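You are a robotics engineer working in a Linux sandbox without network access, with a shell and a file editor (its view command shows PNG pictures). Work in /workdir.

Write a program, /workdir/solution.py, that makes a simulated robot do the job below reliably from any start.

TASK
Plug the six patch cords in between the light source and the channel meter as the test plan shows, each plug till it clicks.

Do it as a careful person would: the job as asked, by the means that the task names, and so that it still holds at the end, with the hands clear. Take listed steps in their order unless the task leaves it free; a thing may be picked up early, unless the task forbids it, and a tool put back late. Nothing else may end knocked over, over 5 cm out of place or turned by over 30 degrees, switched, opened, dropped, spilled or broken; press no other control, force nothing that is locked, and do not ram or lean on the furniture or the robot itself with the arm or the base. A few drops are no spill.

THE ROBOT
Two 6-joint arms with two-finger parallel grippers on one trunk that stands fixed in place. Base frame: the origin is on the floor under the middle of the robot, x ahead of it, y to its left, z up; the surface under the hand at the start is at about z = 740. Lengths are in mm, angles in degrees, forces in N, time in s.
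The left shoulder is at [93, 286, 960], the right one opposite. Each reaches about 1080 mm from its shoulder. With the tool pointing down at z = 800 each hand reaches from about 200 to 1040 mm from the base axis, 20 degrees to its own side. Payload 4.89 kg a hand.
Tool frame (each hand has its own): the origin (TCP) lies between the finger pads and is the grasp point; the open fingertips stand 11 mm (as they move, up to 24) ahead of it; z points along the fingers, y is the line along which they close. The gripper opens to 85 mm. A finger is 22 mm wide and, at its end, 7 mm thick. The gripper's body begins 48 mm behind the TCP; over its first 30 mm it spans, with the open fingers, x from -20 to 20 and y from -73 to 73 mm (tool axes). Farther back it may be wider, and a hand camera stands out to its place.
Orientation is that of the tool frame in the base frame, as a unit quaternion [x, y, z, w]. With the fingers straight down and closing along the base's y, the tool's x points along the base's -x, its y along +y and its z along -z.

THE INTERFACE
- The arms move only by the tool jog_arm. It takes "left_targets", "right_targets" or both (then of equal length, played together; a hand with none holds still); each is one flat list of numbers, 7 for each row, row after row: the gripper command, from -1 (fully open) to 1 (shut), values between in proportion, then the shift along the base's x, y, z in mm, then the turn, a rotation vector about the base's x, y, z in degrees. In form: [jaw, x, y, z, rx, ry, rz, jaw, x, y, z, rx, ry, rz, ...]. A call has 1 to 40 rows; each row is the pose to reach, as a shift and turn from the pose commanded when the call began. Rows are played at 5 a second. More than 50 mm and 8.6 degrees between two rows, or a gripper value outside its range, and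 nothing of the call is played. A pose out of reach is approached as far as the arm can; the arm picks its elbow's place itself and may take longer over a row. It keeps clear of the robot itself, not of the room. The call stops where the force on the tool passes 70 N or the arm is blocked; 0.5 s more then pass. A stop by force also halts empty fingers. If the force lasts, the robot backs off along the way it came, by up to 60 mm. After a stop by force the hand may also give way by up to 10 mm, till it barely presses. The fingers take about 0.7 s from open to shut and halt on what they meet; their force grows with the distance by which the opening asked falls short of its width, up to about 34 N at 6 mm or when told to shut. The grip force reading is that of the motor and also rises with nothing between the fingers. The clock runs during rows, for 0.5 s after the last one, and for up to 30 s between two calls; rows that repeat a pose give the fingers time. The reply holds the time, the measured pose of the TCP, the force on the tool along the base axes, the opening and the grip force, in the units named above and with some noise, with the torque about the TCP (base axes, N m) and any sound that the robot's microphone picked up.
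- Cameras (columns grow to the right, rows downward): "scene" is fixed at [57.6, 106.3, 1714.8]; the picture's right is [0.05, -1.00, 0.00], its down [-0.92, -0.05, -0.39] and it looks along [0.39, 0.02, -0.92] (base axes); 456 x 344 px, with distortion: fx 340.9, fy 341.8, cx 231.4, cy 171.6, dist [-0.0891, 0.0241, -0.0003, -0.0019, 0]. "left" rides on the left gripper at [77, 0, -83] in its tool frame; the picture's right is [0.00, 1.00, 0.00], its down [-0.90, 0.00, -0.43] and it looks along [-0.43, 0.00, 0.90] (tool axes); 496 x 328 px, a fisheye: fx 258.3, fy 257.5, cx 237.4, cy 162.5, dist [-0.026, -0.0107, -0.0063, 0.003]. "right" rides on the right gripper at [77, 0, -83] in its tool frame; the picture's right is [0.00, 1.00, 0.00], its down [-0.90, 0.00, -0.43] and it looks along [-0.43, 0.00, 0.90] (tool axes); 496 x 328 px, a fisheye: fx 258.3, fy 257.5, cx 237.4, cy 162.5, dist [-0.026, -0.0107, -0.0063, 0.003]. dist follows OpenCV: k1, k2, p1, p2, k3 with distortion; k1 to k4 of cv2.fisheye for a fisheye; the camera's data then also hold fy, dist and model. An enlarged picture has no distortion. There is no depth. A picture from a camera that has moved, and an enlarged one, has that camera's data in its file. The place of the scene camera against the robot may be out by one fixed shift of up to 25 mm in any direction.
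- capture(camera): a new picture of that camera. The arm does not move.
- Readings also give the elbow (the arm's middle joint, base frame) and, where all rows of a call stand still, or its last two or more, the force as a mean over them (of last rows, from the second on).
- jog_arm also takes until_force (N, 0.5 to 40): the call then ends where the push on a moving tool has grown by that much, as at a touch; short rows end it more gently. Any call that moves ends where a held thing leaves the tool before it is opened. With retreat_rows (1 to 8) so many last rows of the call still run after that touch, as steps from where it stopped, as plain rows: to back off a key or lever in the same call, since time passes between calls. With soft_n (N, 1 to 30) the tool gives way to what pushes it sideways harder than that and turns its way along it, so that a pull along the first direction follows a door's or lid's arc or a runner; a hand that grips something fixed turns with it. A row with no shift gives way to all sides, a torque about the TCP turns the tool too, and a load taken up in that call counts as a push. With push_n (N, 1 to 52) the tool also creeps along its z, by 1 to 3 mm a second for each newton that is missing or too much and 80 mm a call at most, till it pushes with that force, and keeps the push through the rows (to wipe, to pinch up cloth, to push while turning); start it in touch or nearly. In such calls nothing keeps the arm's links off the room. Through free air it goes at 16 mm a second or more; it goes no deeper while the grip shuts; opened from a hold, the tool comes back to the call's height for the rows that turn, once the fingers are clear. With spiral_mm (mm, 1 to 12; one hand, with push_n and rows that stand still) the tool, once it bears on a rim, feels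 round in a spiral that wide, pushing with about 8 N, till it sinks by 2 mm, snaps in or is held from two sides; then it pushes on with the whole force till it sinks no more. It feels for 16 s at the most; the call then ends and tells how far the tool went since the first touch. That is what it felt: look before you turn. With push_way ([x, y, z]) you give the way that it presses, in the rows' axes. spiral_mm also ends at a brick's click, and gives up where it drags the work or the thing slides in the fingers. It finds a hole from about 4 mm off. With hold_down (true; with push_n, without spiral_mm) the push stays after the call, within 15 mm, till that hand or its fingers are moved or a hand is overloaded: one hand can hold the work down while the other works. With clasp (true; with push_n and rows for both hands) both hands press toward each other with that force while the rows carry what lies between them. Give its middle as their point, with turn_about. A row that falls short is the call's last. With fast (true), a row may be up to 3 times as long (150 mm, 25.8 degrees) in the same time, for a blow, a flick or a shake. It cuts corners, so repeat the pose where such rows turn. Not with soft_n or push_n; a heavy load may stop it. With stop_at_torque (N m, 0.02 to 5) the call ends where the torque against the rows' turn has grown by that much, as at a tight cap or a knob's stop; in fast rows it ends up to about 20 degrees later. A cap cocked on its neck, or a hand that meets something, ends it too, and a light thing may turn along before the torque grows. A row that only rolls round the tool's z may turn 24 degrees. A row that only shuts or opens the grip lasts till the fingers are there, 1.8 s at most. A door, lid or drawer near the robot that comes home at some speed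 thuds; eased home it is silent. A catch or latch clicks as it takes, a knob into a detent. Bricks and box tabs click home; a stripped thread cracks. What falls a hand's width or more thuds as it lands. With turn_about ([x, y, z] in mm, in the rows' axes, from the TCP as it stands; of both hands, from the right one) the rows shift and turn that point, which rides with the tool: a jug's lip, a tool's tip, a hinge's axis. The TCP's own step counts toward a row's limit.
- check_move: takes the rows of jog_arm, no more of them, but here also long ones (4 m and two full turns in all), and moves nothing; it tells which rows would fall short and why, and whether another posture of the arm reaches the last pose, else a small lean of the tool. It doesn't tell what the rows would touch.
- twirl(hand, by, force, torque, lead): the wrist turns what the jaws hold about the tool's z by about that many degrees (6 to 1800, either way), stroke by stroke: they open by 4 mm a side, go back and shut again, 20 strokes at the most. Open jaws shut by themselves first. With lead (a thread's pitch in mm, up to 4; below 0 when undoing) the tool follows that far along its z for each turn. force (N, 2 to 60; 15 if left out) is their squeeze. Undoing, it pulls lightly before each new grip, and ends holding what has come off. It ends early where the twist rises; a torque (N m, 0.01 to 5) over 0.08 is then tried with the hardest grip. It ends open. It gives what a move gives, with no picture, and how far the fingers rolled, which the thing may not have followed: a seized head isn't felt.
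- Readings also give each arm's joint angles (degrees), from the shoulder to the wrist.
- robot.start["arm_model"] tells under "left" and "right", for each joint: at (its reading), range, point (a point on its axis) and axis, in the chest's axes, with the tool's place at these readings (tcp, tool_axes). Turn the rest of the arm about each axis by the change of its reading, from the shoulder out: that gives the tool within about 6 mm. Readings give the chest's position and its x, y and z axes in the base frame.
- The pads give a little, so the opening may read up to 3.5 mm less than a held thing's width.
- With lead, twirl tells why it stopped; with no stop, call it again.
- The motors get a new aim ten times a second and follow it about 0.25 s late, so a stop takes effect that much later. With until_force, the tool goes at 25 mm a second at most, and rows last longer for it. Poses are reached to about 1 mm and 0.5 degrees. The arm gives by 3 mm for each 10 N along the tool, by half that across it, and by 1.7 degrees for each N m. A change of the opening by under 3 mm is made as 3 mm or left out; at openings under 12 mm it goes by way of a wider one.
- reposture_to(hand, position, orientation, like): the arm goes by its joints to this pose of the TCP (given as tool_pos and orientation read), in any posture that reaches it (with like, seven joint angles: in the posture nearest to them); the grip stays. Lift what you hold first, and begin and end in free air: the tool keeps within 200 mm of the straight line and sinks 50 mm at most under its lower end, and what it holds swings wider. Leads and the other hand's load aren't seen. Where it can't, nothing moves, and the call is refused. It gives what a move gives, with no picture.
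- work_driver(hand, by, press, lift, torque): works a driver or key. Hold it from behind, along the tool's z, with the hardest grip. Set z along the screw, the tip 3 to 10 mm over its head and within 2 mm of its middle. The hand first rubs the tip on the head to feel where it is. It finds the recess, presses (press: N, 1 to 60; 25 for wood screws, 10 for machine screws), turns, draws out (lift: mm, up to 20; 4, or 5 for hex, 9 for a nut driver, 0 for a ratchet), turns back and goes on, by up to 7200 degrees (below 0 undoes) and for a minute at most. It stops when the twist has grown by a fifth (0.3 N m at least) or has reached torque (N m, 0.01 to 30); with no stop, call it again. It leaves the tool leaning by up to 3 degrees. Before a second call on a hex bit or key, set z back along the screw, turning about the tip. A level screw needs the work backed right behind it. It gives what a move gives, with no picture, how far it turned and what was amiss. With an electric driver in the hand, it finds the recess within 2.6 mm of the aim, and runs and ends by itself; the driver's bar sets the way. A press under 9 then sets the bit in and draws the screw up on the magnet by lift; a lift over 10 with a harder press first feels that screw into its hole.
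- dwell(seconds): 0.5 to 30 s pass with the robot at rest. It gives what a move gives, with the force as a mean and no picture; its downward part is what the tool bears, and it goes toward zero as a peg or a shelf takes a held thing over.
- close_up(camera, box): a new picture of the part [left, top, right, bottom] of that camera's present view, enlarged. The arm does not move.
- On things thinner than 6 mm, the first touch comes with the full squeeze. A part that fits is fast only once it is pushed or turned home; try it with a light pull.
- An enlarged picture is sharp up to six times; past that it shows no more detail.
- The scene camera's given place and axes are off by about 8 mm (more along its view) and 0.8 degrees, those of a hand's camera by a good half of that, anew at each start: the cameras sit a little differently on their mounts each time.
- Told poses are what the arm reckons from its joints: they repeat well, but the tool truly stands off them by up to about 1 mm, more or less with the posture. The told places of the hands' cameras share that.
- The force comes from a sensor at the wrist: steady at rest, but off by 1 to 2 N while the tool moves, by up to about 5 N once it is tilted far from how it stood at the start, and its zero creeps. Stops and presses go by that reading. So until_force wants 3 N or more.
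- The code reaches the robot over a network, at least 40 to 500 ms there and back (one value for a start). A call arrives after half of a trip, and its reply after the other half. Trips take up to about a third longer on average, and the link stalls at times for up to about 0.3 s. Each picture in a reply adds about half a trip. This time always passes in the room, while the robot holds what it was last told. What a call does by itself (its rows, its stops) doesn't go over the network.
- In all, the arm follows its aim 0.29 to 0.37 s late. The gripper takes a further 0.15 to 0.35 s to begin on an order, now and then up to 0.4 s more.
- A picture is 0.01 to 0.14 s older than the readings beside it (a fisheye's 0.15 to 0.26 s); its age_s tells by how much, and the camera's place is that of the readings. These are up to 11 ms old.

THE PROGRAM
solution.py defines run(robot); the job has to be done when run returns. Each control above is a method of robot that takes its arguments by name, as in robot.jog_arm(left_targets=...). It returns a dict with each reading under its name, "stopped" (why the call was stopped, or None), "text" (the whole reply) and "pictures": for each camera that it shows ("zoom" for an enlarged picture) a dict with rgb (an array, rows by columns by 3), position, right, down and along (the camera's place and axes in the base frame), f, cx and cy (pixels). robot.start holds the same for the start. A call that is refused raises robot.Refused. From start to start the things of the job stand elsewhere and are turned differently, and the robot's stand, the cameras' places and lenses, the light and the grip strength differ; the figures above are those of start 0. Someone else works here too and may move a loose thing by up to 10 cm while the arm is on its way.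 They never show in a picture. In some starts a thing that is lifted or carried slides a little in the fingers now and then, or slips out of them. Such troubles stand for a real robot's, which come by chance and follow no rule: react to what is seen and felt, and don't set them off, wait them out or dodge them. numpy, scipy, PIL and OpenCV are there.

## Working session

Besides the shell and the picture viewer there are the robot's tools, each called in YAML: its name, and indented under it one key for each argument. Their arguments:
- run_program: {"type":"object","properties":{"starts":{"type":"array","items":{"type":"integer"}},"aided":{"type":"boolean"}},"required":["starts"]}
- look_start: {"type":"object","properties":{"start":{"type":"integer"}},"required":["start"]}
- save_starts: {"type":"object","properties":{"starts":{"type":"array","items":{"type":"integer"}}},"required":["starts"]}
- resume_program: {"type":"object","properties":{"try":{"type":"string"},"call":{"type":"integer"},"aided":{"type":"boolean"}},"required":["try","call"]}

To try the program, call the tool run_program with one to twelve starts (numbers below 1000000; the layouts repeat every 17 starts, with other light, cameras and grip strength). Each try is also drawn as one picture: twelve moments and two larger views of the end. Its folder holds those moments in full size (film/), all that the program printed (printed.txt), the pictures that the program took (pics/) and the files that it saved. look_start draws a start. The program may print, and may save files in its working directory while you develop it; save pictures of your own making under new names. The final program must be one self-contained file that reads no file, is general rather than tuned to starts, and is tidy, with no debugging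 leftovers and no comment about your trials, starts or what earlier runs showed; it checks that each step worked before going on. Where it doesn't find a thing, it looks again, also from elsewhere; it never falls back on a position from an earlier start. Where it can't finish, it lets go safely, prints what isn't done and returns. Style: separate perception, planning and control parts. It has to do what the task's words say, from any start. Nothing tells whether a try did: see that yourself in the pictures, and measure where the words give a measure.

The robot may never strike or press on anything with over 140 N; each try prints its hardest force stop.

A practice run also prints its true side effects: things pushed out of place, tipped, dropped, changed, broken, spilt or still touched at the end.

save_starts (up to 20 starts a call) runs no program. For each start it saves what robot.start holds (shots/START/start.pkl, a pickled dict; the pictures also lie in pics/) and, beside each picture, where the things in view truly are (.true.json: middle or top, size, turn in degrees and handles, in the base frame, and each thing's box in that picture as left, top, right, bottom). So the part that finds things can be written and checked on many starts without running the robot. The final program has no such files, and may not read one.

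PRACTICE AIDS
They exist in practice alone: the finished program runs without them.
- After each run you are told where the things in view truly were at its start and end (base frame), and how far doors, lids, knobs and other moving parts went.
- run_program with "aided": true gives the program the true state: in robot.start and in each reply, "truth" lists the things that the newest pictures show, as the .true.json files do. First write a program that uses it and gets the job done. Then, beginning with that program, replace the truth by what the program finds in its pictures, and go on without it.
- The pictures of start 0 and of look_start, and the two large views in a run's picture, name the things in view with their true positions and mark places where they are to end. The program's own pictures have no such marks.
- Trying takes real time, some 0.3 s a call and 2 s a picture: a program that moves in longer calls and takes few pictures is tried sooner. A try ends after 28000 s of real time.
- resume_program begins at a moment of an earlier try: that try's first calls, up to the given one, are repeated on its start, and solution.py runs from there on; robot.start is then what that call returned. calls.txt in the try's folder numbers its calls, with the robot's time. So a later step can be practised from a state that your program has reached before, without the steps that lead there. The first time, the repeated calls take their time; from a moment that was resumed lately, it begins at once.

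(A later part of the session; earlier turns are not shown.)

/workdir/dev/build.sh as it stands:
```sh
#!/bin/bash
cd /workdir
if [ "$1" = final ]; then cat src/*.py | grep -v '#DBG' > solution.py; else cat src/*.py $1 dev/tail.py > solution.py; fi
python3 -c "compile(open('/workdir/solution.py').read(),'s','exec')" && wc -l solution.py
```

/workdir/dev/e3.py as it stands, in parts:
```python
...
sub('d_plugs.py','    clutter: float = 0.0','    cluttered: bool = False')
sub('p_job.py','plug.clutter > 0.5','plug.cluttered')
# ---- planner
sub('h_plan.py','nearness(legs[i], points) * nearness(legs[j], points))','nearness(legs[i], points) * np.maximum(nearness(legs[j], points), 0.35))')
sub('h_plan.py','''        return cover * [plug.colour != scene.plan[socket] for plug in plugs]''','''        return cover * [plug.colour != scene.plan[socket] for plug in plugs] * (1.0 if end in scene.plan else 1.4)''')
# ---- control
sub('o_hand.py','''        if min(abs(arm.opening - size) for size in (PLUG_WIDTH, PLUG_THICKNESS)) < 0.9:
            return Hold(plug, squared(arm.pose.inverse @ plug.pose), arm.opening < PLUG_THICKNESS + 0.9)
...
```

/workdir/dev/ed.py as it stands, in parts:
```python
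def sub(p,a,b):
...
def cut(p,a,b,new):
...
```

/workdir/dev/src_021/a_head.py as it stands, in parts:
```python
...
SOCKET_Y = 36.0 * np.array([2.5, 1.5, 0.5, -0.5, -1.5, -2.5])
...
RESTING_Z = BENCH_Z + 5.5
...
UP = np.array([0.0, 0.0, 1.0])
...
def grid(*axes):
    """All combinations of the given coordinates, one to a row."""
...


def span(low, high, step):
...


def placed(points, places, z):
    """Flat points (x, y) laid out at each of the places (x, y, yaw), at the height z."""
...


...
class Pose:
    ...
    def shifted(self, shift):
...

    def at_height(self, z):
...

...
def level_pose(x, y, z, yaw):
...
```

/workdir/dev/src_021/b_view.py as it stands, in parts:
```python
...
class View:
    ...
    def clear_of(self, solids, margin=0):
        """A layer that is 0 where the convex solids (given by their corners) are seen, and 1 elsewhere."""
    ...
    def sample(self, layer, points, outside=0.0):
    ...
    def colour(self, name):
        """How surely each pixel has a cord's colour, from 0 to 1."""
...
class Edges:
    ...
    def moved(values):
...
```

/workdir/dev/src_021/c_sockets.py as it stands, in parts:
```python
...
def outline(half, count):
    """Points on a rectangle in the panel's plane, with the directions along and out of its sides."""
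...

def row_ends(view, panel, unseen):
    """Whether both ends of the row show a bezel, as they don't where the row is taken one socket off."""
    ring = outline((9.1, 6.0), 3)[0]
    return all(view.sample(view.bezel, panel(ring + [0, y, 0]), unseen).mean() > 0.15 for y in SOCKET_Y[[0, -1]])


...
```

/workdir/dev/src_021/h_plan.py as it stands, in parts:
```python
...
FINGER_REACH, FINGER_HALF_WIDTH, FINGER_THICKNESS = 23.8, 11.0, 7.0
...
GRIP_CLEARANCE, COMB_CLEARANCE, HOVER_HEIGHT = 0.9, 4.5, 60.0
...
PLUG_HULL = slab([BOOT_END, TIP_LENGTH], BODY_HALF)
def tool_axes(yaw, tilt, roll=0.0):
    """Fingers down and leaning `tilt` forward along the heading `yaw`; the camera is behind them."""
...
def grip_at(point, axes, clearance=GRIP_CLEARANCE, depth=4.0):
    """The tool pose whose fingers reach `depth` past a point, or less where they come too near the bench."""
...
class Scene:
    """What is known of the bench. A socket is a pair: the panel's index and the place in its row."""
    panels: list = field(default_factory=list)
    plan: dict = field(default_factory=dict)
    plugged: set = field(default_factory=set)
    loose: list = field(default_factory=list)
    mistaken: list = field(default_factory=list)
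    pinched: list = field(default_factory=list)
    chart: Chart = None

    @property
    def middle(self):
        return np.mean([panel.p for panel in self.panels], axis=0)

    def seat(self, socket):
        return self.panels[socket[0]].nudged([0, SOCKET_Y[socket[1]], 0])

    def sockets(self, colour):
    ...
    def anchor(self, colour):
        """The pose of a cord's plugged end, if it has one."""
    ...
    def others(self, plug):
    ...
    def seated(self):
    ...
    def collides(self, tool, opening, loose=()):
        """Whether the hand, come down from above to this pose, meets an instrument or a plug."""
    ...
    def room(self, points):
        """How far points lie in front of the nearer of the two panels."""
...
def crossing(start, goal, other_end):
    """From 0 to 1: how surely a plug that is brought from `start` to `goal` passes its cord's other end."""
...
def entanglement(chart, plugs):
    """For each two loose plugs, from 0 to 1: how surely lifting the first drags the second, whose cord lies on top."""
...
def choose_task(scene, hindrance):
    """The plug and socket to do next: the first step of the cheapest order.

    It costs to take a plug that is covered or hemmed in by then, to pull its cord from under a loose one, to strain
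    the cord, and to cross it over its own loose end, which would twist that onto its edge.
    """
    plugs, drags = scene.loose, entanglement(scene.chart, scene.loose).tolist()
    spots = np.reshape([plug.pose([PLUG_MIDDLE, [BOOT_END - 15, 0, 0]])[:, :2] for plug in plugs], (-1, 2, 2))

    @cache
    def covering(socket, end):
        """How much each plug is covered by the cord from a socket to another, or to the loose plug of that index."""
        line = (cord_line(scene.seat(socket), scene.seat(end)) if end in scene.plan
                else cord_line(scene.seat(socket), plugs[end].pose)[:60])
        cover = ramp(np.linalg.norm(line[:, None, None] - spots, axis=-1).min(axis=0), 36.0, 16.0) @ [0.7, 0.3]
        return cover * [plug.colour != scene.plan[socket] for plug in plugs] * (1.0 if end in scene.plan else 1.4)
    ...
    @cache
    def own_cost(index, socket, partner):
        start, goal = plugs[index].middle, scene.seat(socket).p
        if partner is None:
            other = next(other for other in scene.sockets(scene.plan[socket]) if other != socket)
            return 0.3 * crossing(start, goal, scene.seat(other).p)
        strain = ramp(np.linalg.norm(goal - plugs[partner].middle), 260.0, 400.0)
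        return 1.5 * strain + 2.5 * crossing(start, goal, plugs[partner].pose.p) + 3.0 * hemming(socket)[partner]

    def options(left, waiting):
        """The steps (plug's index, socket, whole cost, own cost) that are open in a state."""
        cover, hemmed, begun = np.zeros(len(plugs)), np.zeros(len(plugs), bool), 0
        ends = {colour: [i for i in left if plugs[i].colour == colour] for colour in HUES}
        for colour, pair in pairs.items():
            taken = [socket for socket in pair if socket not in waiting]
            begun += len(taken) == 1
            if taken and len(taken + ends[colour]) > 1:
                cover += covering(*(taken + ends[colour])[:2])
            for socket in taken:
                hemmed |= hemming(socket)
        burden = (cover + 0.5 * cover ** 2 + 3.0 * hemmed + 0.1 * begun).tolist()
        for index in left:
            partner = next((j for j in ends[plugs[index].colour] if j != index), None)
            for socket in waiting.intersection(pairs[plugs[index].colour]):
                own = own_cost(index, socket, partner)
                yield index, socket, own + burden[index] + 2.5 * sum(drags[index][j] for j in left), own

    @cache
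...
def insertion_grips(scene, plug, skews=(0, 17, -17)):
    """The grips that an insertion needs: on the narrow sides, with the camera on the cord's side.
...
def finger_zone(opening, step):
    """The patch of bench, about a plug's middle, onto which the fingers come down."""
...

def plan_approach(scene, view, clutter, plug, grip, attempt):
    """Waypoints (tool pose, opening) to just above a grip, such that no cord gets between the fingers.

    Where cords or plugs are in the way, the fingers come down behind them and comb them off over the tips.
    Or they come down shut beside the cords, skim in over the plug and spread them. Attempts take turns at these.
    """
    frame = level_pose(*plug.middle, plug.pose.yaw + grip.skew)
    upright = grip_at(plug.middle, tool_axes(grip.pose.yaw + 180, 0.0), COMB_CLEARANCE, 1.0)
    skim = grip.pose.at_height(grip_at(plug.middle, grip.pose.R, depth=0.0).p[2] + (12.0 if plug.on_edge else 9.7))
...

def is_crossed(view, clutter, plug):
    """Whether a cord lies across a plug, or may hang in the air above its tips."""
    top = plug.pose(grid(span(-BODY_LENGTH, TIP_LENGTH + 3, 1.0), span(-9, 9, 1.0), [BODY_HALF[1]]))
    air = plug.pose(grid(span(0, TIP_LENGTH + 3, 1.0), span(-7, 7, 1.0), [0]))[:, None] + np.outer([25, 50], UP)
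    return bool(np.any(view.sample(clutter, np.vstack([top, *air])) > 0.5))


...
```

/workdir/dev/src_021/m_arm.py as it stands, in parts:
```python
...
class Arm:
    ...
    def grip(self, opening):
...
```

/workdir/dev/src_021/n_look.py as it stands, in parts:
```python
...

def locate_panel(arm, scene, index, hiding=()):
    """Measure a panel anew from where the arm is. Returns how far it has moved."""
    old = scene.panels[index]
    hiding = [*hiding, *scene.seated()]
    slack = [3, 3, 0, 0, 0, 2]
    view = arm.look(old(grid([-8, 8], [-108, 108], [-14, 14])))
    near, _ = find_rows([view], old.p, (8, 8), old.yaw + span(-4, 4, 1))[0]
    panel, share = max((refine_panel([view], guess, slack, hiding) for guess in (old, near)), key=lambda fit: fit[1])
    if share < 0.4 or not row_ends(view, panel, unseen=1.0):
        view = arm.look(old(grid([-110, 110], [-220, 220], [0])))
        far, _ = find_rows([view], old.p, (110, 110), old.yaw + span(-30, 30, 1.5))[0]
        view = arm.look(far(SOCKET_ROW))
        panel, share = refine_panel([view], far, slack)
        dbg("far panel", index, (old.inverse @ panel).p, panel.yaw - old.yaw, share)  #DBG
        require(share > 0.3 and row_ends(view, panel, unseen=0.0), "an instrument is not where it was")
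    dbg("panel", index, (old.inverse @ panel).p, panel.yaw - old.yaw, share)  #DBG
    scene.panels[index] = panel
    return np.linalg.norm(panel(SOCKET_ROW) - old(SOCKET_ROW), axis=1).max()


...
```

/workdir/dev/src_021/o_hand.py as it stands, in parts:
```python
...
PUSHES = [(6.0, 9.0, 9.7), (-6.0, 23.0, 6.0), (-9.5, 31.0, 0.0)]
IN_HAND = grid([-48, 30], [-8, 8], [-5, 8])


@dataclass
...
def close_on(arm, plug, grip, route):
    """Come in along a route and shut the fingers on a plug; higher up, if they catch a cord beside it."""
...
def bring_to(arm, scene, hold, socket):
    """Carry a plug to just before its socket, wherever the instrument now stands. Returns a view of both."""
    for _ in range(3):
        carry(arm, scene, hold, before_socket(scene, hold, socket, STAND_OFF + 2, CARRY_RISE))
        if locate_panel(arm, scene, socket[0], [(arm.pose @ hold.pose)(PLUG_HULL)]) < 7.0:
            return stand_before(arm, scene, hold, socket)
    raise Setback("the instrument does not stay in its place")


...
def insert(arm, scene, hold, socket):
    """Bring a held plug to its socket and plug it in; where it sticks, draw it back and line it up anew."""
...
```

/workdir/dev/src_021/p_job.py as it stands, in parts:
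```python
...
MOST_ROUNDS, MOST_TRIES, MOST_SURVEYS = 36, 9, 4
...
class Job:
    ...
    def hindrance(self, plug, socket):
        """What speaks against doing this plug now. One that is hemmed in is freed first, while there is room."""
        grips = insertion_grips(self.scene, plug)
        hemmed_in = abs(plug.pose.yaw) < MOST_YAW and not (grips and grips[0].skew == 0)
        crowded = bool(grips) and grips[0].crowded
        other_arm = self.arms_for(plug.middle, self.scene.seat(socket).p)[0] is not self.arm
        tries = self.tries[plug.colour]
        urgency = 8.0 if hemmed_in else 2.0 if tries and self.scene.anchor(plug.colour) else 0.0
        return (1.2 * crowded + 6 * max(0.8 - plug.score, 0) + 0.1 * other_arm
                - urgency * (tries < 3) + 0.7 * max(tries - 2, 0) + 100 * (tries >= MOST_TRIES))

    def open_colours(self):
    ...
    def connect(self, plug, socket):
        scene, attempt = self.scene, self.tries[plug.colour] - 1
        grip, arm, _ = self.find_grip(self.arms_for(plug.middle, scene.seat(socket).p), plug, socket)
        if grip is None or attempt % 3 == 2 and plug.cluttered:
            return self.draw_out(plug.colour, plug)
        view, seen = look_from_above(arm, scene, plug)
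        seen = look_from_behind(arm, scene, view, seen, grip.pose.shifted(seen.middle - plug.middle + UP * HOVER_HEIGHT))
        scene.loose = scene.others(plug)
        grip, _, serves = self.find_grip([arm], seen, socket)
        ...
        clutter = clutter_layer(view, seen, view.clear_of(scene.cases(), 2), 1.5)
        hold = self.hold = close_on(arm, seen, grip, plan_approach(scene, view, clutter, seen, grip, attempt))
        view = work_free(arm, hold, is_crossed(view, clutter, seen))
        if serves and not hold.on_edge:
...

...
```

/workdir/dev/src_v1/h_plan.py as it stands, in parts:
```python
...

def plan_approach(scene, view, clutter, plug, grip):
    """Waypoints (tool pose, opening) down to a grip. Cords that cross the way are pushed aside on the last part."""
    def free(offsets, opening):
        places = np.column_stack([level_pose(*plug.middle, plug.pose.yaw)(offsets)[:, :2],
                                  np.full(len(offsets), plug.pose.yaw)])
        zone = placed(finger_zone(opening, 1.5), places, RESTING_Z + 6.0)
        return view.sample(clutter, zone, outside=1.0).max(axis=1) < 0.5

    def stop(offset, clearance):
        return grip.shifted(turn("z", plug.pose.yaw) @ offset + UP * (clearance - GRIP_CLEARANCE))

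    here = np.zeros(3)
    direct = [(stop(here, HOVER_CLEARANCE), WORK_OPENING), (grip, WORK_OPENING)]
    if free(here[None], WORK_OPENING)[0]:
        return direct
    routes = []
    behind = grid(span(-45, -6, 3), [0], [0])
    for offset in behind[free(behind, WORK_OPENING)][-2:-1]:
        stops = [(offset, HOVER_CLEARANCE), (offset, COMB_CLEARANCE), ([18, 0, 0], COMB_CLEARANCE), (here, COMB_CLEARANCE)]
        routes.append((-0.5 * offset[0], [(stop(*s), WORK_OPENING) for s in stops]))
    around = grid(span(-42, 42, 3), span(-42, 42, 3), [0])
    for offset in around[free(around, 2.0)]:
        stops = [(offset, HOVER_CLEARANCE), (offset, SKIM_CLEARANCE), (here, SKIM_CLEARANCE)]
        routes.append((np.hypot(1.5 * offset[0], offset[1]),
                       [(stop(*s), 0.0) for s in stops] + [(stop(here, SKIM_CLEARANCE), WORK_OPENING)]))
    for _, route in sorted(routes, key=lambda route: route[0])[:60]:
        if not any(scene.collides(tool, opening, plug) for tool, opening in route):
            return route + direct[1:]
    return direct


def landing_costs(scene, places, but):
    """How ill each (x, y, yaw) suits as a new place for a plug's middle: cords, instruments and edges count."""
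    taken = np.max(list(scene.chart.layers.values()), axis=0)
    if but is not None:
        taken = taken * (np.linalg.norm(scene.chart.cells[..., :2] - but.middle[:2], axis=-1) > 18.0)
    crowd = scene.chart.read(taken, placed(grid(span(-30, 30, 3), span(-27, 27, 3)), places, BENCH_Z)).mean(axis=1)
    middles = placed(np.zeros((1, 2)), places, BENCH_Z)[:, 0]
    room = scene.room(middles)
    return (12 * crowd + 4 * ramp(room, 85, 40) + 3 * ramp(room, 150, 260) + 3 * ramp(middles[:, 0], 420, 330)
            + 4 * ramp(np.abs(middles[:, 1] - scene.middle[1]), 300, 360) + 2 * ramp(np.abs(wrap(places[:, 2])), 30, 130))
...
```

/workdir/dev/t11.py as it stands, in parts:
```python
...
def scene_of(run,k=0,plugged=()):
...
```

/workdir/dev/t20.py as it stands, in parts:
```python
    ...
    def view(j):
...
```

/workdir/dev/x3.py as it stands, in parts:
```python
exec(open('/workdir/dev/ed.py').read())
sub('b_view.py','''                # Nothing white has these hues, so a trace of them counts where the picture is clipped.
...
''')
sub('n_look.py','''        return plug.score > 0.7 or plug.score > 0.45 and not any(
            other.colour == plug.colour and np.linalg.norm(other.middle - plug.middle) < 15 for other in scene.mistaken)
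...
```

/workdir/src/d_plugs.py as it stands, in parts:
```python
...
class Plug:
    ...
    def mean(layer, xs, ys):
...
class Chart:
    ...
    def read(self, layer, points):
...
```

View /workdir/v/a.png

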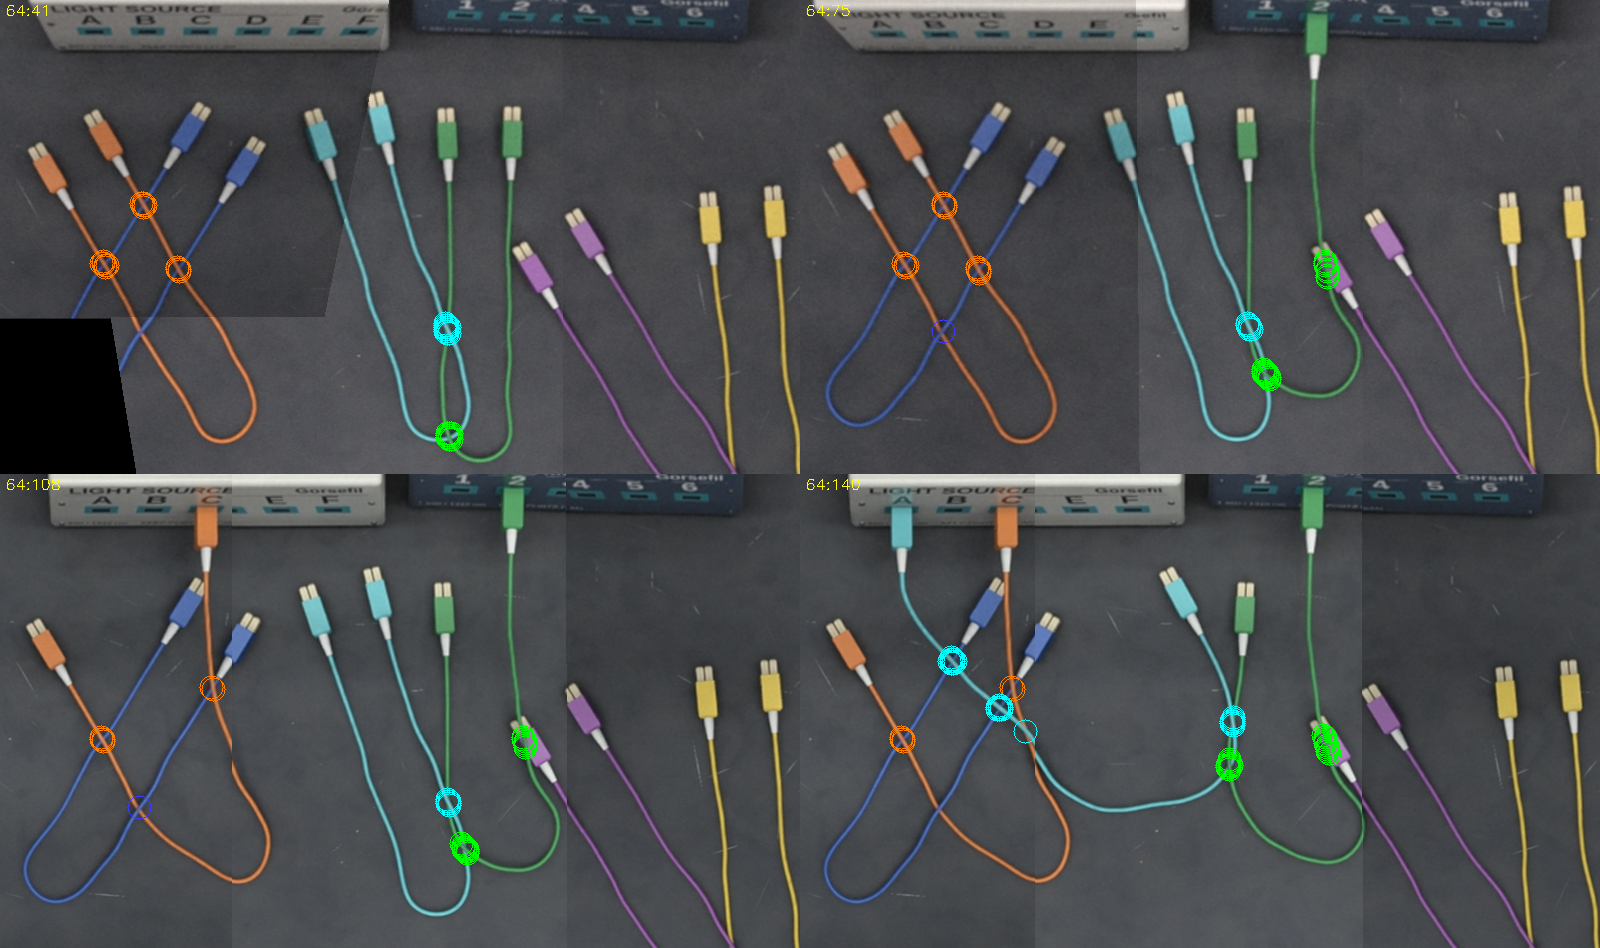

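```bash
cd /workdir && python3 - <<'EOF'
exec(open('/workdir/dev/ed.py').read())
sub('h_plan.py','''    It costs to take a plug that is covered or hemmed in by then, to pull its cord from under a loose one, to strain
    the cord, and to cross it over its own loose end, which would twist that onto its edge.
    """
    plugs, drags = scene.loose, entanglement(scene.chart, scene.loose).tolist()
''','''    It costs to take a plug that is covered or hemmed in by then, to pull its cord from under a loose one or even wind
    it round that, to strain the cord, and to cross it over its own loose end, which would twist that onto its edge.
    """
    plugs, drags = scene.loose, entanglement(scene.chart, scene.loose)
''')
sub('h_plan.py','''    @cache
    def own_cost(index, socket, partner):''','''    @cache
    def dragging(index, socket):
        """What it costs, for each other plug that is still loose, to take this one to a socket."""
        passing = np.array([crossing(plugs[index].middle, scene.seat(socket).p, other.middle) for other in plugs])
        return (drags[index] * (2.5 + 7.0 * passing * (drags[index] > drags[:, index]))).tolist()

    @cache
    def own_cost(index, socket, partner):''')
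sub('h_plan.py','''                own = own_cost(index, socket, partner)
                yield index, socket, own + burden[index] + 2.5 * sum(drags[index][j] for j in left), own
''','''                own, dragged = own_cost(index, socket, partner), dragging(index, socket)
                yield index, socket, own + burden[index] + sum(dragged[j] for j in left), own
''')
cut('h_plan.py','def plan_approach(','def is_crossed(','''def plan_approach(scene, view, clutter, plug, grip):
    """A way in to just above a grip that lets no cord between the fingers: its name and its stops (pose, opening).

    Where cords or plugs are in the way, the fingers come down behind them and comb them off over the tips.
    Or they come down shut beside the cords, skim in over the plug and spread them. A way that has failed counts less.
    """
    frame = level_pose(*plug.middle, plug.pose.yaw + grip.skew)
    upright = grip_at(plug.middle, tool_axes(grip.pose.yaw + 180, 0.0), COMB_CLEARANCE, 1.0)
    skim = grip.pose.at_height(grip_at(plug.middle, grip.pose.R, depth=0.0).p[2] + (12.0 if plug.on_edge else 9.7))

    def cover(offsets, opening):
        """How much of the patch that the fingers come down on is taken, at each offset from the plug's middle."""
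        places = np.column_stack([frame(offsets)[:, :2], np.full(len(offsets), frame.yaw)])
        zone = placed(finger_zone(opening, 1.5), places, RESTING_Z + 6.0)
        return np.mean(view.sample(clutter, zone, outside=1.0) >= 0.5, axis=1)

    def at(pose, offset, rise=0.0):
        return pose.shifted(frame.R @ offset + UP * rise)

    direct = "direct", [(grip.hover, grip.opening)]
    if not cover(np.zeros((1, 3)), grip.opening)[0] and not grip.crowded:
        return direct
    routes = []
    behind, around = grid(span(-48, -6, 3), [0], [0]), grid(span(-42, 42, 3), span(-42, 42, 3), [0])
    for opening, extra in ((grip.opening, 0.0), (0.0, 6.0)):
        for offset, taken in zip(behind, cover(behind, opening)):
            # Behind the body, open fingers may come down on a cord, since they stay above it.
            if taken and (offset[0] > -28 or opening == 0):
                continue
            for pose, slant in ((upright, 0.0), (grip.pose.shifted(UP * (COMB_CLEARANCE - GRIP_CLEARANCE)), 3.0)):
                stops = [(at(pose, offset, HOVER_HEIGHT), opening), (at(pose, offset, 5.0), opening)]
                stops += [(stop, grip.opening) for stop in (at(pose, offset), at(pose, [18, 0, 0]), grip.pose.shifted(UP * 4))]
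                routes.append((extra + slant - 0.3 * offset[0] + 50 * (taken > 0) + 150 * taken, "comb", stops))
    for offset in around[cover(around, 0.0) == 0]:
        stops = [(at(skim, offset, HOVER_HEIGHT - 10), 0.0), (at(skim, offset), 0.0), (skim, 0.0), (skim, grip.opening)]
        routes.append((2 * np.hypot(1.5 * offset[0], offset[1]) + 8 + 100 * grip.crowded, "skim", stops))
    for _, way, stops in sorted(routes, key=lambda route: route[0] + 80 * scene.ways_tried[plug.colour, route[1]])[:120]:
        if not any(scene.collides(*stop, scene.others(plug) if k < 3 else ()) for k, stop in enumerate(stops)):
            return way, stops
    return direct


''')
sub('h_plan.py','''    pinched: list = field(default_factory=list)
''','''    pinched: list = field(default_factory=list)
    ways_tried: Counter = field(default_factory=Counter)
''')
sub('p_job.py','''        hold = self.hold = close_on(arm, seen, grip, plan_approach(scene, view, clutter, seen, grip, attempt))
''','''        way, route = plan_approach(scene, view, clutter, seen, grip)
        scene.ways_tried[seen.colour, way] += 1
        hold = self.hold = close_on(arm, seen, grip, route)
        scene.ways_tried[seen.colour, way] -= 1
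''')
sub('p_job.py','''        """What speaks against doing this plug now. One that is hemmed in is freed first, while there is room."""
''','''        """What speaks against doing this plug now.

        One that is hemmed in is freed first, while there is room. A second end that has given trouble is kept at,
        before more cords come to lie on it.
        """
''')
sub('p_job.py','''        urgency = 8.0 if hemmed_in else 2.0 if tries and self.scene.anchor(plug.colour) else 0.0
        return (1.2 * crowded + 6 * max(0.8 - plug.score, 0) + 0.1 * other_arm
                - urgency * (tries < 3) + 0.7 * max(tries - 2, 0) + 100 * (tries >= MOST_TRIES))
''','''        urgency = 8.0 * (hemmed_in and tries < 3) + 5.0 * (0 < tries < 5 and self.scene.anchor(plug.colour) is not None)
        return (1.2 * crowded + 6 * max(0.8 - plug.score, 0) + 0.1 * other_arm
                - urgency + 0.7 * max(tries - 2, 0) + 100 * (tries >= MOST_TRIES))
''')
sub('c_sockets.py','''def row_ends(view, panel, unseen):
    """Whether both ends of the row show a bezel, as they don't where the row is taken one socket off."""
    ring = outline((9.1, 6.0), 3)[0]
    return all(view.sample(view.bezel, panel(ring + [0, y, 0]), unseen).mean() > 0.15 for y in SOCKET_Y[[0, -1]])
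''','''def row_ends(view, panel, hiding, unseen):
    """Whether both ends of the row show a bezel, as they don't where the row is taken one socket off."""
    ring, bezel = outline((9.1, 6.0), 3)[0], np.where(view.clear_of(hiding), view.bezel, unseen)
    return all(view.sample(bezel, panel(ring + [0, y, 0]), unseen).mean() > 0.15 for y in SOCKET_Y[[0, -1]])
''')
sub('n_look.py','''def locate_panel(arm, scene, index, hiding=()):
    """Measure a panel anew from where the arm is. Returns how far it has moved."""
    old = scene.panels[index]
    hiding = [*hiding, *scene.seated()]
''','''def locate_panel(arm, scene, index, in_front=()):
    """Measure a panel anew from where the arm is, past the solids in front of it. Returns how far it has moved."""
    old = scene.panels[index]
    hiding = [*in_front, *scene.seated()]
''')
sub('n_look.py','not row_ends(view, panel, unseen=1.0)','not row_ends(view, panel, in_front, unseen=1.0)')
sub('n_look.py','row_ends(view, panel, unseen=0.0)','row_ends(view, panel, in_front, unseen=0.0)')
sub('o_hand.py','''        if locate_panel(arm, scene, socket[0], [(arm.pose @ hold.pose)(PLUG_HULL)]) < 7.0:''','''        if locate_panel(arm, scene, socket[0], [(arm.pose @ hold.pose)(PLUG_HULL), arm.pose(FINGERTIPS)]) < 7.0:''')
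sub('o_hand.py','''IN_HAND = grid([-48, 30], [-8, 8], [-5, 8])
''','''IN_HAND = grid([-48, 30], [-8, 8], [-5, 8])
FINGERTIPS = grid([-FINGER_HALF_WIDTH, FINGER_HALF_WIDTH], [-14, 14], [0, FINGER_REACH])
''')
EOF
cat > dev/t43.py <<'EOF'
import sys; sys.path.insert(0,'/workdir/dev')
exec(open('/workdir/dev/t11.py').read().split("if __name__")[0])
for run in sys.argv[1:]:
    r,mounts,sc=scene_of(run); out=[]; m=sc.middle; t=time.time()
    while sc.loose:
        p,s=choose_task(sc,lambda p,s:-8.0*(not insertion_grips(sc,p)))
        out.append(f"{p.colour[:2]}{p.middle[1]-m[1]:.0f}>{'ABCDEF123456'[s[0]*6+s[1]]}{'' if insertion_grips(sc,p) else '!'}"); sc.loose.remove(p); sc.plugged.add(s)
    done=[l.split() for l in r.log if '=====' in l]
    print(run,' '.join(out),f'{time.time()-t:.1f}s'); print('      ran  ',' '.join(w[2][:2]+'>'+('ABCDEF123456'[int(w[3][1])*6+int(w[4][0])] if w[3]!='None' else '-') for w in done))
EOF
(python3 dev/t43.py 021_start64 021_start66 021_start60 021_start61 > /tmp/a.txt & python3 dev/t43.py 021_start51 021_start52 021_start54 021_start55 > /tmp/b.txt; wait); cat /tmp/a.txt /tmp/b.txt
```

```text
021_start64 or218>C gr-83>2 or259>4 aq59>A bl120>F aq13>3 gr-36>E vi-145>6 vi-103>D bl160>5 ye-234>1 ye-281>B 22.5s
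      ran   gr>2 or>C aq>A gr>E aq>3 aq>3 bl>F or>4 vi>6 vi>D bl>5 aq>3 ye>1 aq>3 aq>3 ye>B aq>3 aq>3 aq>3 aq>3
021_start66 gr-67>2 bl110>F vi-163>6 bl158>5 or203>C aq67>A gr-20>E vi-118>D aq21>3 or252>4 ye-249>1 ye-298>B 24.1s
      ran   gr>2 aq>A gr>E bl>F vi>D aq>3 vi>6 bl>5 or>C or>4 ye>1 ye>B
021_start60 or291>C! gr-63>2 aq68>A gr-15>E aq20>3 vi-159>6 vi-119>D or338>4 ye-206>1 bl183>F bl231>5 ye-253>B 24.7s
      ran   or>C gr>2 aq>A gr>E aq>3 vi>6 vi>D ye>1 ye>1 bl>F ye>B bl>5 or>C or>4
021_start61 or290>C! gr-74>2 aq96>A gr-27>E aq51>3 vi-166>6 vi-120>D or340>4 bl180>F bl227>5 ye-243>1 ye-285>B 23.9s
      ran   or>C aq>A gr>E gr>2 aq>3 vi>6 vi>D bl>F or>C ye>1 ye>B bl>F or>4 bl>5
021_start51 aq74>A vi-172>6 gr-75>2 gr-33>E aq28>3 bl117>F vi-124>D bl165>5 or219>C or266>4 ye-229>1 ye-274>B 25.1s
      ran   vi>6 gr>2 aq>A gr>E aq>3 bl>F vi>D bl>5 or>C or>4 ye>B ye>1
021_start52 aq78>A bl137>F vi-169>6 vi-122>D bl181>5 gr-27>E gr-73>2 aq35>3 or244>C or290>4 ye-241>1 ye-288>B 23.6s
      ran   vi>6 gr>2 aq>3 bl>F bl>5 aq>A gr>E vi>D or>C or>4 ye>1 ye>B
021_start54 aq37>3 bl135>F vi-156>6 bl179>5 gr-55>2 aq83>A gr-7>E vi-111>D or287>C or333>4 ye-204>1 ye-245>B 23.2s
      ran   gr>2 aq>3 gr>E bl>F vi>6 bl>5 aq>A vi>D or>C or>4 ye>1 ye>B
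021_start55 gr-71>2 aq63>A gr-25>E vi-170>6 bl139>F vi-122>D bl181>5 aq16>3 or230>C or277>4 ye-209>1 ye-256>B 24.6s
      ran   gr>2 aq>A gr>E bl>F vi>6 vi>D bl>5 aq>3 ye>1 ye>B or>C or>4
```

```bash
cd /workdir && dev/build.sh && python3 -c "import ast;ast.parse(open('solution.py').read())"
```

```text
1964 solution.py
```

run_program:
  starts: [81,53,56,57,58,59,62,63]

```text
start 81: the program ran to its end; ended at 998 s after 449 calls; force stops 0; side effects: none; picture: runs/022_start81/film.png
truly, at the start (base frame, mm): orange patch cord middle [401.0, 277.0, 743.0]; orange plug middle [506.0, 366.0, 746.0], turned -60.0 degrees; orange plug middle [530.0, 325.0, 746.0], turned -60.0 degrees; blue patch cord middle [408.0, 319.0, 742.0]; blue plug middle [536.0, 268.0, 745.0], turned -122.0 degrees; blue plug middle [511.0, 227.0, 745.0], turned -121.0 degrees; teal patch cord middle [407.0, 101.0, 742.0]; teal plug middle [530.0, 165.0, 745.0], turned -72.0 degrees; teal plug middle [542.0, 120.0, 745.0], turned -77.0 degrees; green patch cord middle [395.0, 48.0, 742.0]; green plug middle [531.0, 72.0, 745.0], turned -87.0 degrees; green plug middle [532.0, 24.0, 745.0], turned -91.0 degrees; purple patch cord middle [329.0, -87.0, 743.0]; purple plug middle [433.0, 4.0, 745.0], turned -59.0 degrees; purple plug middle [457.0, -37.0, 745.0], turned -59.0 degrees; yellow patch cord middle [335.0, -163.0, 742.0]
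truly, at the end (base frame, mm): orange patch cord middle [496.0, 101.0, 763.0]; orange plug middle [594.0, -45.0, 785.0], turned -92.0 degrees; orange plug middle [583.0, 257.0, 785.0], turned -88.0 degrees; blue patch cord middle [493.0, 67.0, 767.0]; blue plug middle [593.0, -80.0, 785.0], turned -93.0 degrees; blue plug middle [584.0, 150.0, 785.0], turned -90.0 degrees; teal patch cord middle [500.0, 141.0, 770.0]; teal plug middle [583.0, 329.0, 785.0], turned -89.0 degrees; teal plug middle [595.0, -9.0, 785.0], turned -91.0 degrees; green patch cord middle [474.0, 81.0, 763.0]; green plug middle [584.0, 186.0, 785.0], turned -90.0 degrees; green plug middle [596.0, 27.0, 785.0], turned -92.0 degrees; purple patch cord middle [494.0, 47.0, 765.0]; purple plug middle [584.0, 222.0, 785.0], turned -90.0 degrees; purple plug middle [592.0, -117.0, 785.0], turned -92.0 degrees; yellow patch cord middle [475.0, 165.0, 773.0]
All six cords are plugged in as the test plan shows.
real 1501 s, in calls 1398 s

start 53: the program ran to its end; ended at 1151 s after 477 calls; force stops 0; side effects: none; picture: runs/022_start53/film.png
truly, at the start (base frame, mm): orange patch cord middle [325.0, 288.0, 742.0]; orange plug middle [458.0, 252.0, 745.0], turned -115.0 degrees; orange plug middle [437.0, 208.0, 745.0], turned -115.0 degrees; blue patch cord middle [314.0, 55.0, 742.0]; blue plug middle [427.0, 136.0, 745.0], turned -64.0 degrees; blue plug middle [445.0, 92.0, 745.0], turned -71.0 degrees; teal patch cord middle [291.0, 2.0, 743.0]; teal plug middle [420.0, 32.0, 745.0], turned -77.0 degrees; teal plug middle [432.0, -11.0, 745.0], turned -88.0 degrees; green patch cord middle [285.0, -102.0, 742.0]; green plug middle [421.0, -62.0, 745.0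], turned -82.0 degrees; green plug middle [418.0, -109.0, 745.0], turned -89.0 degrees; purple patch cord middle [267.0, -150.0, 742.0]; purple plug middle [401.0, -152.0, 745.0], turned -89.0 degrees; purple plug middle [398.0, -196.0, 745.0], turned -100.0 degrees; yellow patch cord middle [364.0, -270.0, 742.0]
truly, at the end (base frame, mm): orange patch cord middle [428.0, -39.0, 764.0]; orange plug middle [534.0, -198.0, 785.0], turned -91.0 degrees; orange plug middle [511.0, 115.0, 785.0], turned -91.0 degrees; blue patch cord middle [444.0, -70.0, 768.0]; blue plug middle [534.0, -234.0, 785.0], turned -90.0 degrees; blue plug middle [509.0, 8.0, 785.0], turned -91.0 degrees; teal patch cord middle [486.0, 23.0, 781.0]; teal plug middle [512.0, 187.0, 785.0], turned -90.0 degrees; teal plug middle [534.0, -162.0, 785.0], turned -90.0 degrees; green patch cord middle [408.0, -74.0, 756.0]; green plug middle [508.0, 42.0, 784.0], turned -88.0 degrees; green plug middle [534.0, -126.0, 785.0], turned -90.0 degrees; purple patch cord middle [432.0, -100.0, 762.0]; purple plug middle [510.0, 79.0, 785.0], turned -90.0 degrees; purple plug middle [534.0, -270.0, 785.0], turned -90.0 degrees; yellow patch cord middle [411.0, 9.0, 769.0]
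All six cords are plugged in as the test plan shows.
real 1710 s, in calls 1608 s

start 56: the program ran to its end; ended at 948 s after 463 calls; force stops 0; side effects: none; picture: runs/022_start56/film.png
truly, at the start (base frame, mm): orange patch cord middle [361.0, 307.0, 742.0]; orange plug middle [498.0, 322.0, 745.0], turned -94.0 degrees; orange plug middle [495.0, 274.0, 745.0], turned -94.0 degrees; blue patch cord middle [380.0, 217.0, 742.0]; blue plug middle [517.0, 231.0, 745.0], turned -94.0 degrees; blue plug middle [514.0, 183.0, 745.0], turned -94.0 degrees; teal patch cord middle [368.0, 115.0, 742.0]; teal plug middle [506.0, 121.0, 745.0], turned -98.0 degrees; teal plug middle [499.0, 73.0, 745.0], turned -98.0 degrees; green patch cord middle [371.0, -13.0, 742.0]; green plug middle [506.0, 17.0, 745.0], turned -88.0 degrees; green plug middle [508.0, -31.0, 745.0], turned -88.0 degrees; purple patch cord middle [383.0, -96.0, 742.0]; purple plug middle [517.0, -67.0, 745.0], turned -88.0 degrees; purple plug middle [519.0, -115.0, 745.0], turned -88.0 degrees; yellow patch cord middle [361.0, -173.0, 742.0]
truly, at the end (base frame, mm): orange patch cord middle [490.0, 64.0, 768.0]; orange plug middle [589.0, -90.0, 785.0], turned -95.0 degrees; orange plug middle [586.0, 214.0, 785.0], turned -89.0 degrees; blue patch cord middle [574.0, 64.0, 789.0]; blue plug middle [585.0, -125.0, 785.0], turned -97.0 degrees; blue plug middle [588.0, 107.0, 785.0], turned -90.0 degrees; teal patch cord middle [526.0, 114.0, 768.0]; teal plug middle [585.0, 286.0, 785.0], turned -88.0 degrees; teal plug middle [592.0, -54.0, 785.0], turned -95.0 degrees; green patch cord middle [466.0, 58.0, 754.0]; green plug middle [587.0, 142.0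, 785.0], turned -89.0 degrees; green plug middle [595.0, -18.0, 785.0], turned -95.0 degrees; purple patch cord middle [486.0, 8.0, 760.0]; purple plug middle [585.0, 177.0, 784.0], turned -86.0 degrees; purple plug middle [582.0, -162.0, 785.0], turned -95.0 degrees; yellow patch cord middle [488.0, 130.0, 761.0]
All six cords are plugged in as the test plan shows.
real 1455 s, in calls 1358 s

start 57: the program ran to its end; ended at 1056 s after 463 calls; force stops 0; side effects: none; picture: runs/022_start57/film.png
truly, at the start (base frame, mm): orange patch cord middle [400.0, 157.0, 742.0]; orange plug middle [506.0, 245.0, 745.0], turned -61.0 degrees; orange plug middle [530.0, 203.0, 745.0], turned -61.0 degrees; blue patch cord middle [366.0, 73.0, 742.0]; blue plug middle [501.0, 105.0, 745.0], turned -87.0 degrees; blue plug middle [503.0, 57.0, 745.0], turned -87.0 degrees; teal patch cord middle [396.0, -11.0, 742.0]; teal plug middle [531.0, 15.0, 745.0], turned -89.0 degrees; teal plug middle [532.0, -33.0, 745.0], turned -89.0 degrees; green patch cord middle [349.0, -77.0, 742.0]; green plug middle [486.0, -65.0, 745.0], turned -95.0 degrees; green plug middle [482.0, -112.0, 745.0], turned -95.0 degrees; purple patch cord middle [368.0, -171.0, 742.0]; purple plug middle [506.0, -162.0, 745.0], turned -96.0 degrees; purple plug middle [501.0, -210.0, 745.0], turned -96.0 degrees; yellow patch cord middle [346.0, -232.0, 742.0]
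truly, at the end (base frame, mm): orange patch cord middle [489.0, -42.0, 769.0]; orange plug middle [588.0, -195.0, 785.0], turned -92.0 degrees; orange plug middle [584.0, 108.0, 785.0], turned -90.0 degrees; blue patch cord middle [482.0, -116.0, 755.0]; blue plug middle [587.0, -230.0, 785.0], turned -93.0 degrees; blue plug middle [584.0, 0.0, 785.0], turned -89.0 degrees; teal patch cord middle [520.0, -16.0, 773.0]; teal plug middle [584.0, 179.0, 785.0], turned -88.0 degrees; teal plug middle [590.0, -158.0, 785.0], turned -94.0 degrees; green patch cord middle [477.0, -76.0, 760.0]; green plug middle [584.0, 36.0, 785.0], turned -90.0 degrees; green plug middle [591.0, -123.0, 785.0], turned -92.0 degrees; purple patch cord middle [494.0, -100.0, 761.0]; purple plug middle [584.0, 72.0, 785.0], turned -89.0 degrees; purple plug middle [585.0, -266.0, 785.0], turned -94.0 degrees; yellow patch cord middle [485.0, 24.0, 761.0]
All six cords are plugged in as the test plan shows.
real 1561 s, in calls 1448 s

start 58: the program ran to its end; ended at 1106 s after 491 calls; force stops 0; side effects: none; picture: runs/022_start58/film.png
truly, at the start (base frame, mm): orange patch cord middle [331.0, 243.0, 742.0]; orange plug middle [466.0, 269.0, 745.0], turned -89.0 degrees; orange plug middle [467.0, 221.0, 745.0], turned -89.0 degrees; blue patch cord middle [301.0, 180.0, 743.0]; blue plug middle [439.0, 188.0, 745.0], turned -96.0 degrees; blue plug middle [433.0, 140.0, 745.0], turned -98.0 degrees; teal patch cord middle [337.0, 117.0, 742.0]; teal plug middle [470.0, 80.0, 745.0], turned -115.0 degrees; teal plug middle [449.0, 36.0, 745.0], turned -117.0 degrees; green patch cord middle [286.0, -15.0, 742.0]; green plug middle [424.0,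 -14.0, 745.0], turned -99.0 degrees; green plug middle [416.0, -61.0, 745.0], turned -100.0 degrees; purple patch cord middle [280.0, -130.0, 743.0]; purple plug middle [418.0, -110.0, 745.0], turned -92.0 degrees; purple plug middle [414.0, -158.0, 746.0], turned -92.0 degrees; yellow patch cord middle [344.0, -175.0, 742.0]
truly, at the end (base frame, mm): orange patch cord middle [430.0, 8.0, 762.0]; orange plug middle [531.0, -158.0, 785.0], turned -95.0 degrees; orange plug middle [531.0, 154.0, 785.0], turned -86.0 degrees; blue patch cord middle [422.0, -53.0, 768.0]; blue plug middle [528.0, -193.0, 785.0], turned -95.0 degrees; blue plug middle [538.0, 46.0, 785.0], turned -87.0 degrees; teal patch cord middle [443.0, 52.0, 766.0]; teal plug middle [527.0, 226.0, 785.0], turned -86.0 degrees; teal plug middle [534.0, -122.0, 785.0], turned -95.0 degrees; green patch cord middle [412.0, -13.0, 756.0]; green plug middle [536.0, 82.0, 785.0], turned -86.0 degrees; green plug middle [537.0, -86.0, 785.0], turned -95.0 degrees; purple patch cord middle [441.0, -50.0, 758.0]; purple plug middle [533.0, 118.0, 785.0], turned -86.0 degrees; purple plug middle [525.0, -229.0, 785.0], turned -96.0 degrees; yellow patch cord middle [421.0, 51.0, 767.0]
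All six cords are plugged in as the test plan shows.
real 1553 s, in calls 1430 s

start 59: the program ran to its end; ended at 998 s after 481 calls; force stops 0; side effects: none; picture: runs/022_start59/film.png
truly, at the start (base frame, mm): orange patch cord middle [372.0, 307.0, 742.0]; orange plug middle [510.0, 300.0, 745.0], turned -103.0 degrees; orange plug middle [499.0, 253.0, 745.0], turned -103.0 degrees; blue patch cord middle [379.0, 101.0, 743.0]; blue plug middle [502.0, 162.0, 745.0], turned -73.0 degrees; blue plug middle [516.0, 117.0, 745.0], turned -73.0 degrees; teal patch cord middle [397.0, 59.0, 742.0]; teal plug middle [536.0, 69.0, 745.0], turned -96.0 degrees; teal plug middle [528.0, 22.0, 745.0], turned -96.0 degrees; green patch cord middle [372.0, -36.0, 742.0]; green plug middle [510.0, -28.0, 745.0], turned -97.0 degrees; green plug middle [504.0, -75.0, 745.0], turned -97.0 degrees; purple patch cord middle [340.0, -153.0, 742.0]; purple plug middle [475.0, -125.0, 745.0], turned -88.0 degrees; purple plug middle [477.0, -173.0, 745.0], turned -88.0 degrees; yellow patch cord middle [402.0, -310.0, 742.0]
truly, at the end (base frame, mm): orange patch cord middle [476.0, 1.0, 771.0]; orange plug middle [584.0, -148.0, 785.0], turned -90.0 degrees; orange plug middle [564.0, 154.0, 785.0], turned -90.0 degrees; blue patch cord middle [455.0, -67.0, 759.0]; blue plug middle [564.0, 47.0, 785.0], turned -90.0 degrees; blue plug middle [584.0, -184.0, 785.0], turned -90.0 degrees; teal patch cord middle [479.0, 53.0, 761.0]; teal plug middle [564.0, 226.0, 785.0], turned -89.0 degrees; teal plug middle [584.0, -112.0, 785.0], turned -91.0 degrees; green patch cord middle [454.0, -29.0, 756.0]; green plug middle [564.0, 82.0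, 785.0], turned -89.0 degrees; green plug middle [584.0, -76.0, 785.0], turned -90.0 degrees; purple patch cord middle [477.0, -54.0, 762.0]; purple plug middle [564.0, 119.0, 785.0], turned -90.0 degrees; purple plug middle [584.0, -220.0, 785.0], turned -90.0 degrees; yellow patch cord middle [470.0, 66.0, 762.0]
All six cords are plugged in as the test plan shows.
real 1470 s, in calls 1361 s

start 62: the program ran to its end; ended at 2112 s after 911 calls; force stops 0; side effects: none; picture: runs/022_start62/film.png
truly, at the start (base frame, mm): orange patch cord middle [436.0, 207.0, 742.0]; orange plug middle [569.0, 171.0, 745.0], turned -115.0 degrees; orange plug middle [549.0, 127.0, 745.0], turned -115.0 degrees; blue patch cord middle [449.0, -31.0, 745.0]; blue plug middle [547.0, 65.0, 745.0], turned -58.0 degrees; blue plug middle [576.0, 25.0, 745.0], turned -55.0 degrees; teal patch cord middle [412.0, -37.0, 744.0]; teal plug middle [547.0, -22.0, 745.0], turned -101.0 degrees; teal plug middle [546.0, -74.0, 745.0], turned -84.0 degrees; green patch cord middle [456.0, -96.0, 743.0]; green plug middle [592.0, -115.0, 745.0], turned -106.0 degrees; green plug middle [579.0, -161.0, 745.0], turned -107.0 degrees; purple patch cord middle [405.0, -204.0, 742.0]; purple plug middle [543.0, -218.0, 745.0], turned -106.0 degrees; purple plug middle [530.0, -264.0, 745.0], turned -106.0 degrees; yellow patch cord middle [424.0, -337.0, 742.0]
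truly, at the end (base frame, mm): orange patch cord middle [548.0, -86.0, 770.0]; orange plug middle [642.0, -248.0, 785.0], turned -86.0 degrees; orange plug middle [619.0, 64.0, 785.0], turned -88.0 degrees; blue patch cord middle [546.0, -154.0, 765.0]; blue plug middle [645.0, -283.0, 785.0], turned -88.0 degrees; blue plug middle [539.0, -171.0, 748.0], turned -120.0 degrees; teal patch cord middle [560.0, -53.0, 777.0]; teal plug middle [617.0, 135.0, 785.0], turned -86.0 degrees; teal plug middle [639.0, -213.0, 785.0], turned -85.0 degrees; green patch cord middle [563.0, -71.0, 763.0]; green plug middle [636.0, -177.0, 785.0], turned 95.0 degrees; green plug middle [621.0, -7.0, 785.0], turned 90.0 degrees; purple patch cord middle [556.0, -150.0, 761.0]; purple plug middle [620.0, 29.0, 785.0], turned -89.0 degrees; purple plug middle [648.0, -320.0, 785.0], turned -86.0 degrees; yellow patch cord middle [548.0, -43.0, 774.0]
Not done: the blue cord is not in socket 6 from the left on the left instrument; the plug has slid too far in the fingers.
real 3582 s, in calls 3354 s

start 63: the program ran to its end; ended at 1110 s after 486 calls; force stops 0; side effects: none; picture: runs/022_start63/film.png
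truly, at the start (base frame, mm): orange patch cord middle [446.0, 254.0, 742.0]; orange plug middle [581.0, 282.0, 745.0], turned -88.0 degrees; orange plug middle [582.0, 234.0, 745.0], turned -88.0 degrees; blue patch cord middle [399.0, 92.0, 743.0]; blue plug middle [518.0, 165.0, 745.0], turned -68.0 degrees; blue plug middle [533.0, 120.0, 745.0], turned -71.0 degrees; teal patch cord middle [450.0, 53.0, 742.0]; teal plug middle [587.0, 71.0, 745.0], turned -92.0 degrees; teal plug middle [585.0, 23.0, 745.0], turned -93.0 degrees; green patch cord middle [386.0, -6.0, 743.0]; green plug middle [516.0, -11.0, 745.0], turned -97.0 degrees; green plug middle [516.0, -57.0, 745.0], turned -123.0 degrees; purple patch cord middle [424.0, -53.0, 743.0]; purple plug middle [542.0, -99.0, 745.0], turned -105.0 degrees; purple plug middle [534.0, -144.0, 745.0], turned -119.0 degrees; yellow patch cord middle [385.0, -224.0, 742.0]
truly, at the end (base frame, mm): orange patch cord middle [536.0, 11.0, 767.0]; orange plug middle [628.0, -146.0, 785.0], turned -93.0 degrees; orange plug middle [634.0, 158.0, 785.0], turned -89.0 degrees; blue patch cord middle [539.0, -54.0, 769.0]; blue plug middle [626.0, -182.0, 785.0], turned -93.0 degrees; blue plug middle [634.0, 50.0, 785.0], turned -90.0 degrees; teal patch cord middle [541.0, 56.0, 760.0]; teal plug middle [634.0, 230.0, 785.0], turned -89.0 degrees; teal plug middle [630.0, -111.0, 785.0], turned -92.0 degrees; green patch cord middle [527.0, -15.0, 761.0]; green plug middle [634.0, 86.0, 785.0], turned -90.0 degrees; green plug middle [631.0, -74.0, 785.0], turned 86.0 degrees; purple patch cord middle [585.0, -58.0, 774.0]; purple plug middle [634.0, 122.0, 785.0], turned -90.0 degrees; purple plug middle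 [625.0, -218.0, 785.0], turned -93.0 degrees; yellow patch cord middle [517.0, 65.0, 769.0]
All six cords are plugged in as the test plan shows.
real 1665 s, in calls 1554 s
```

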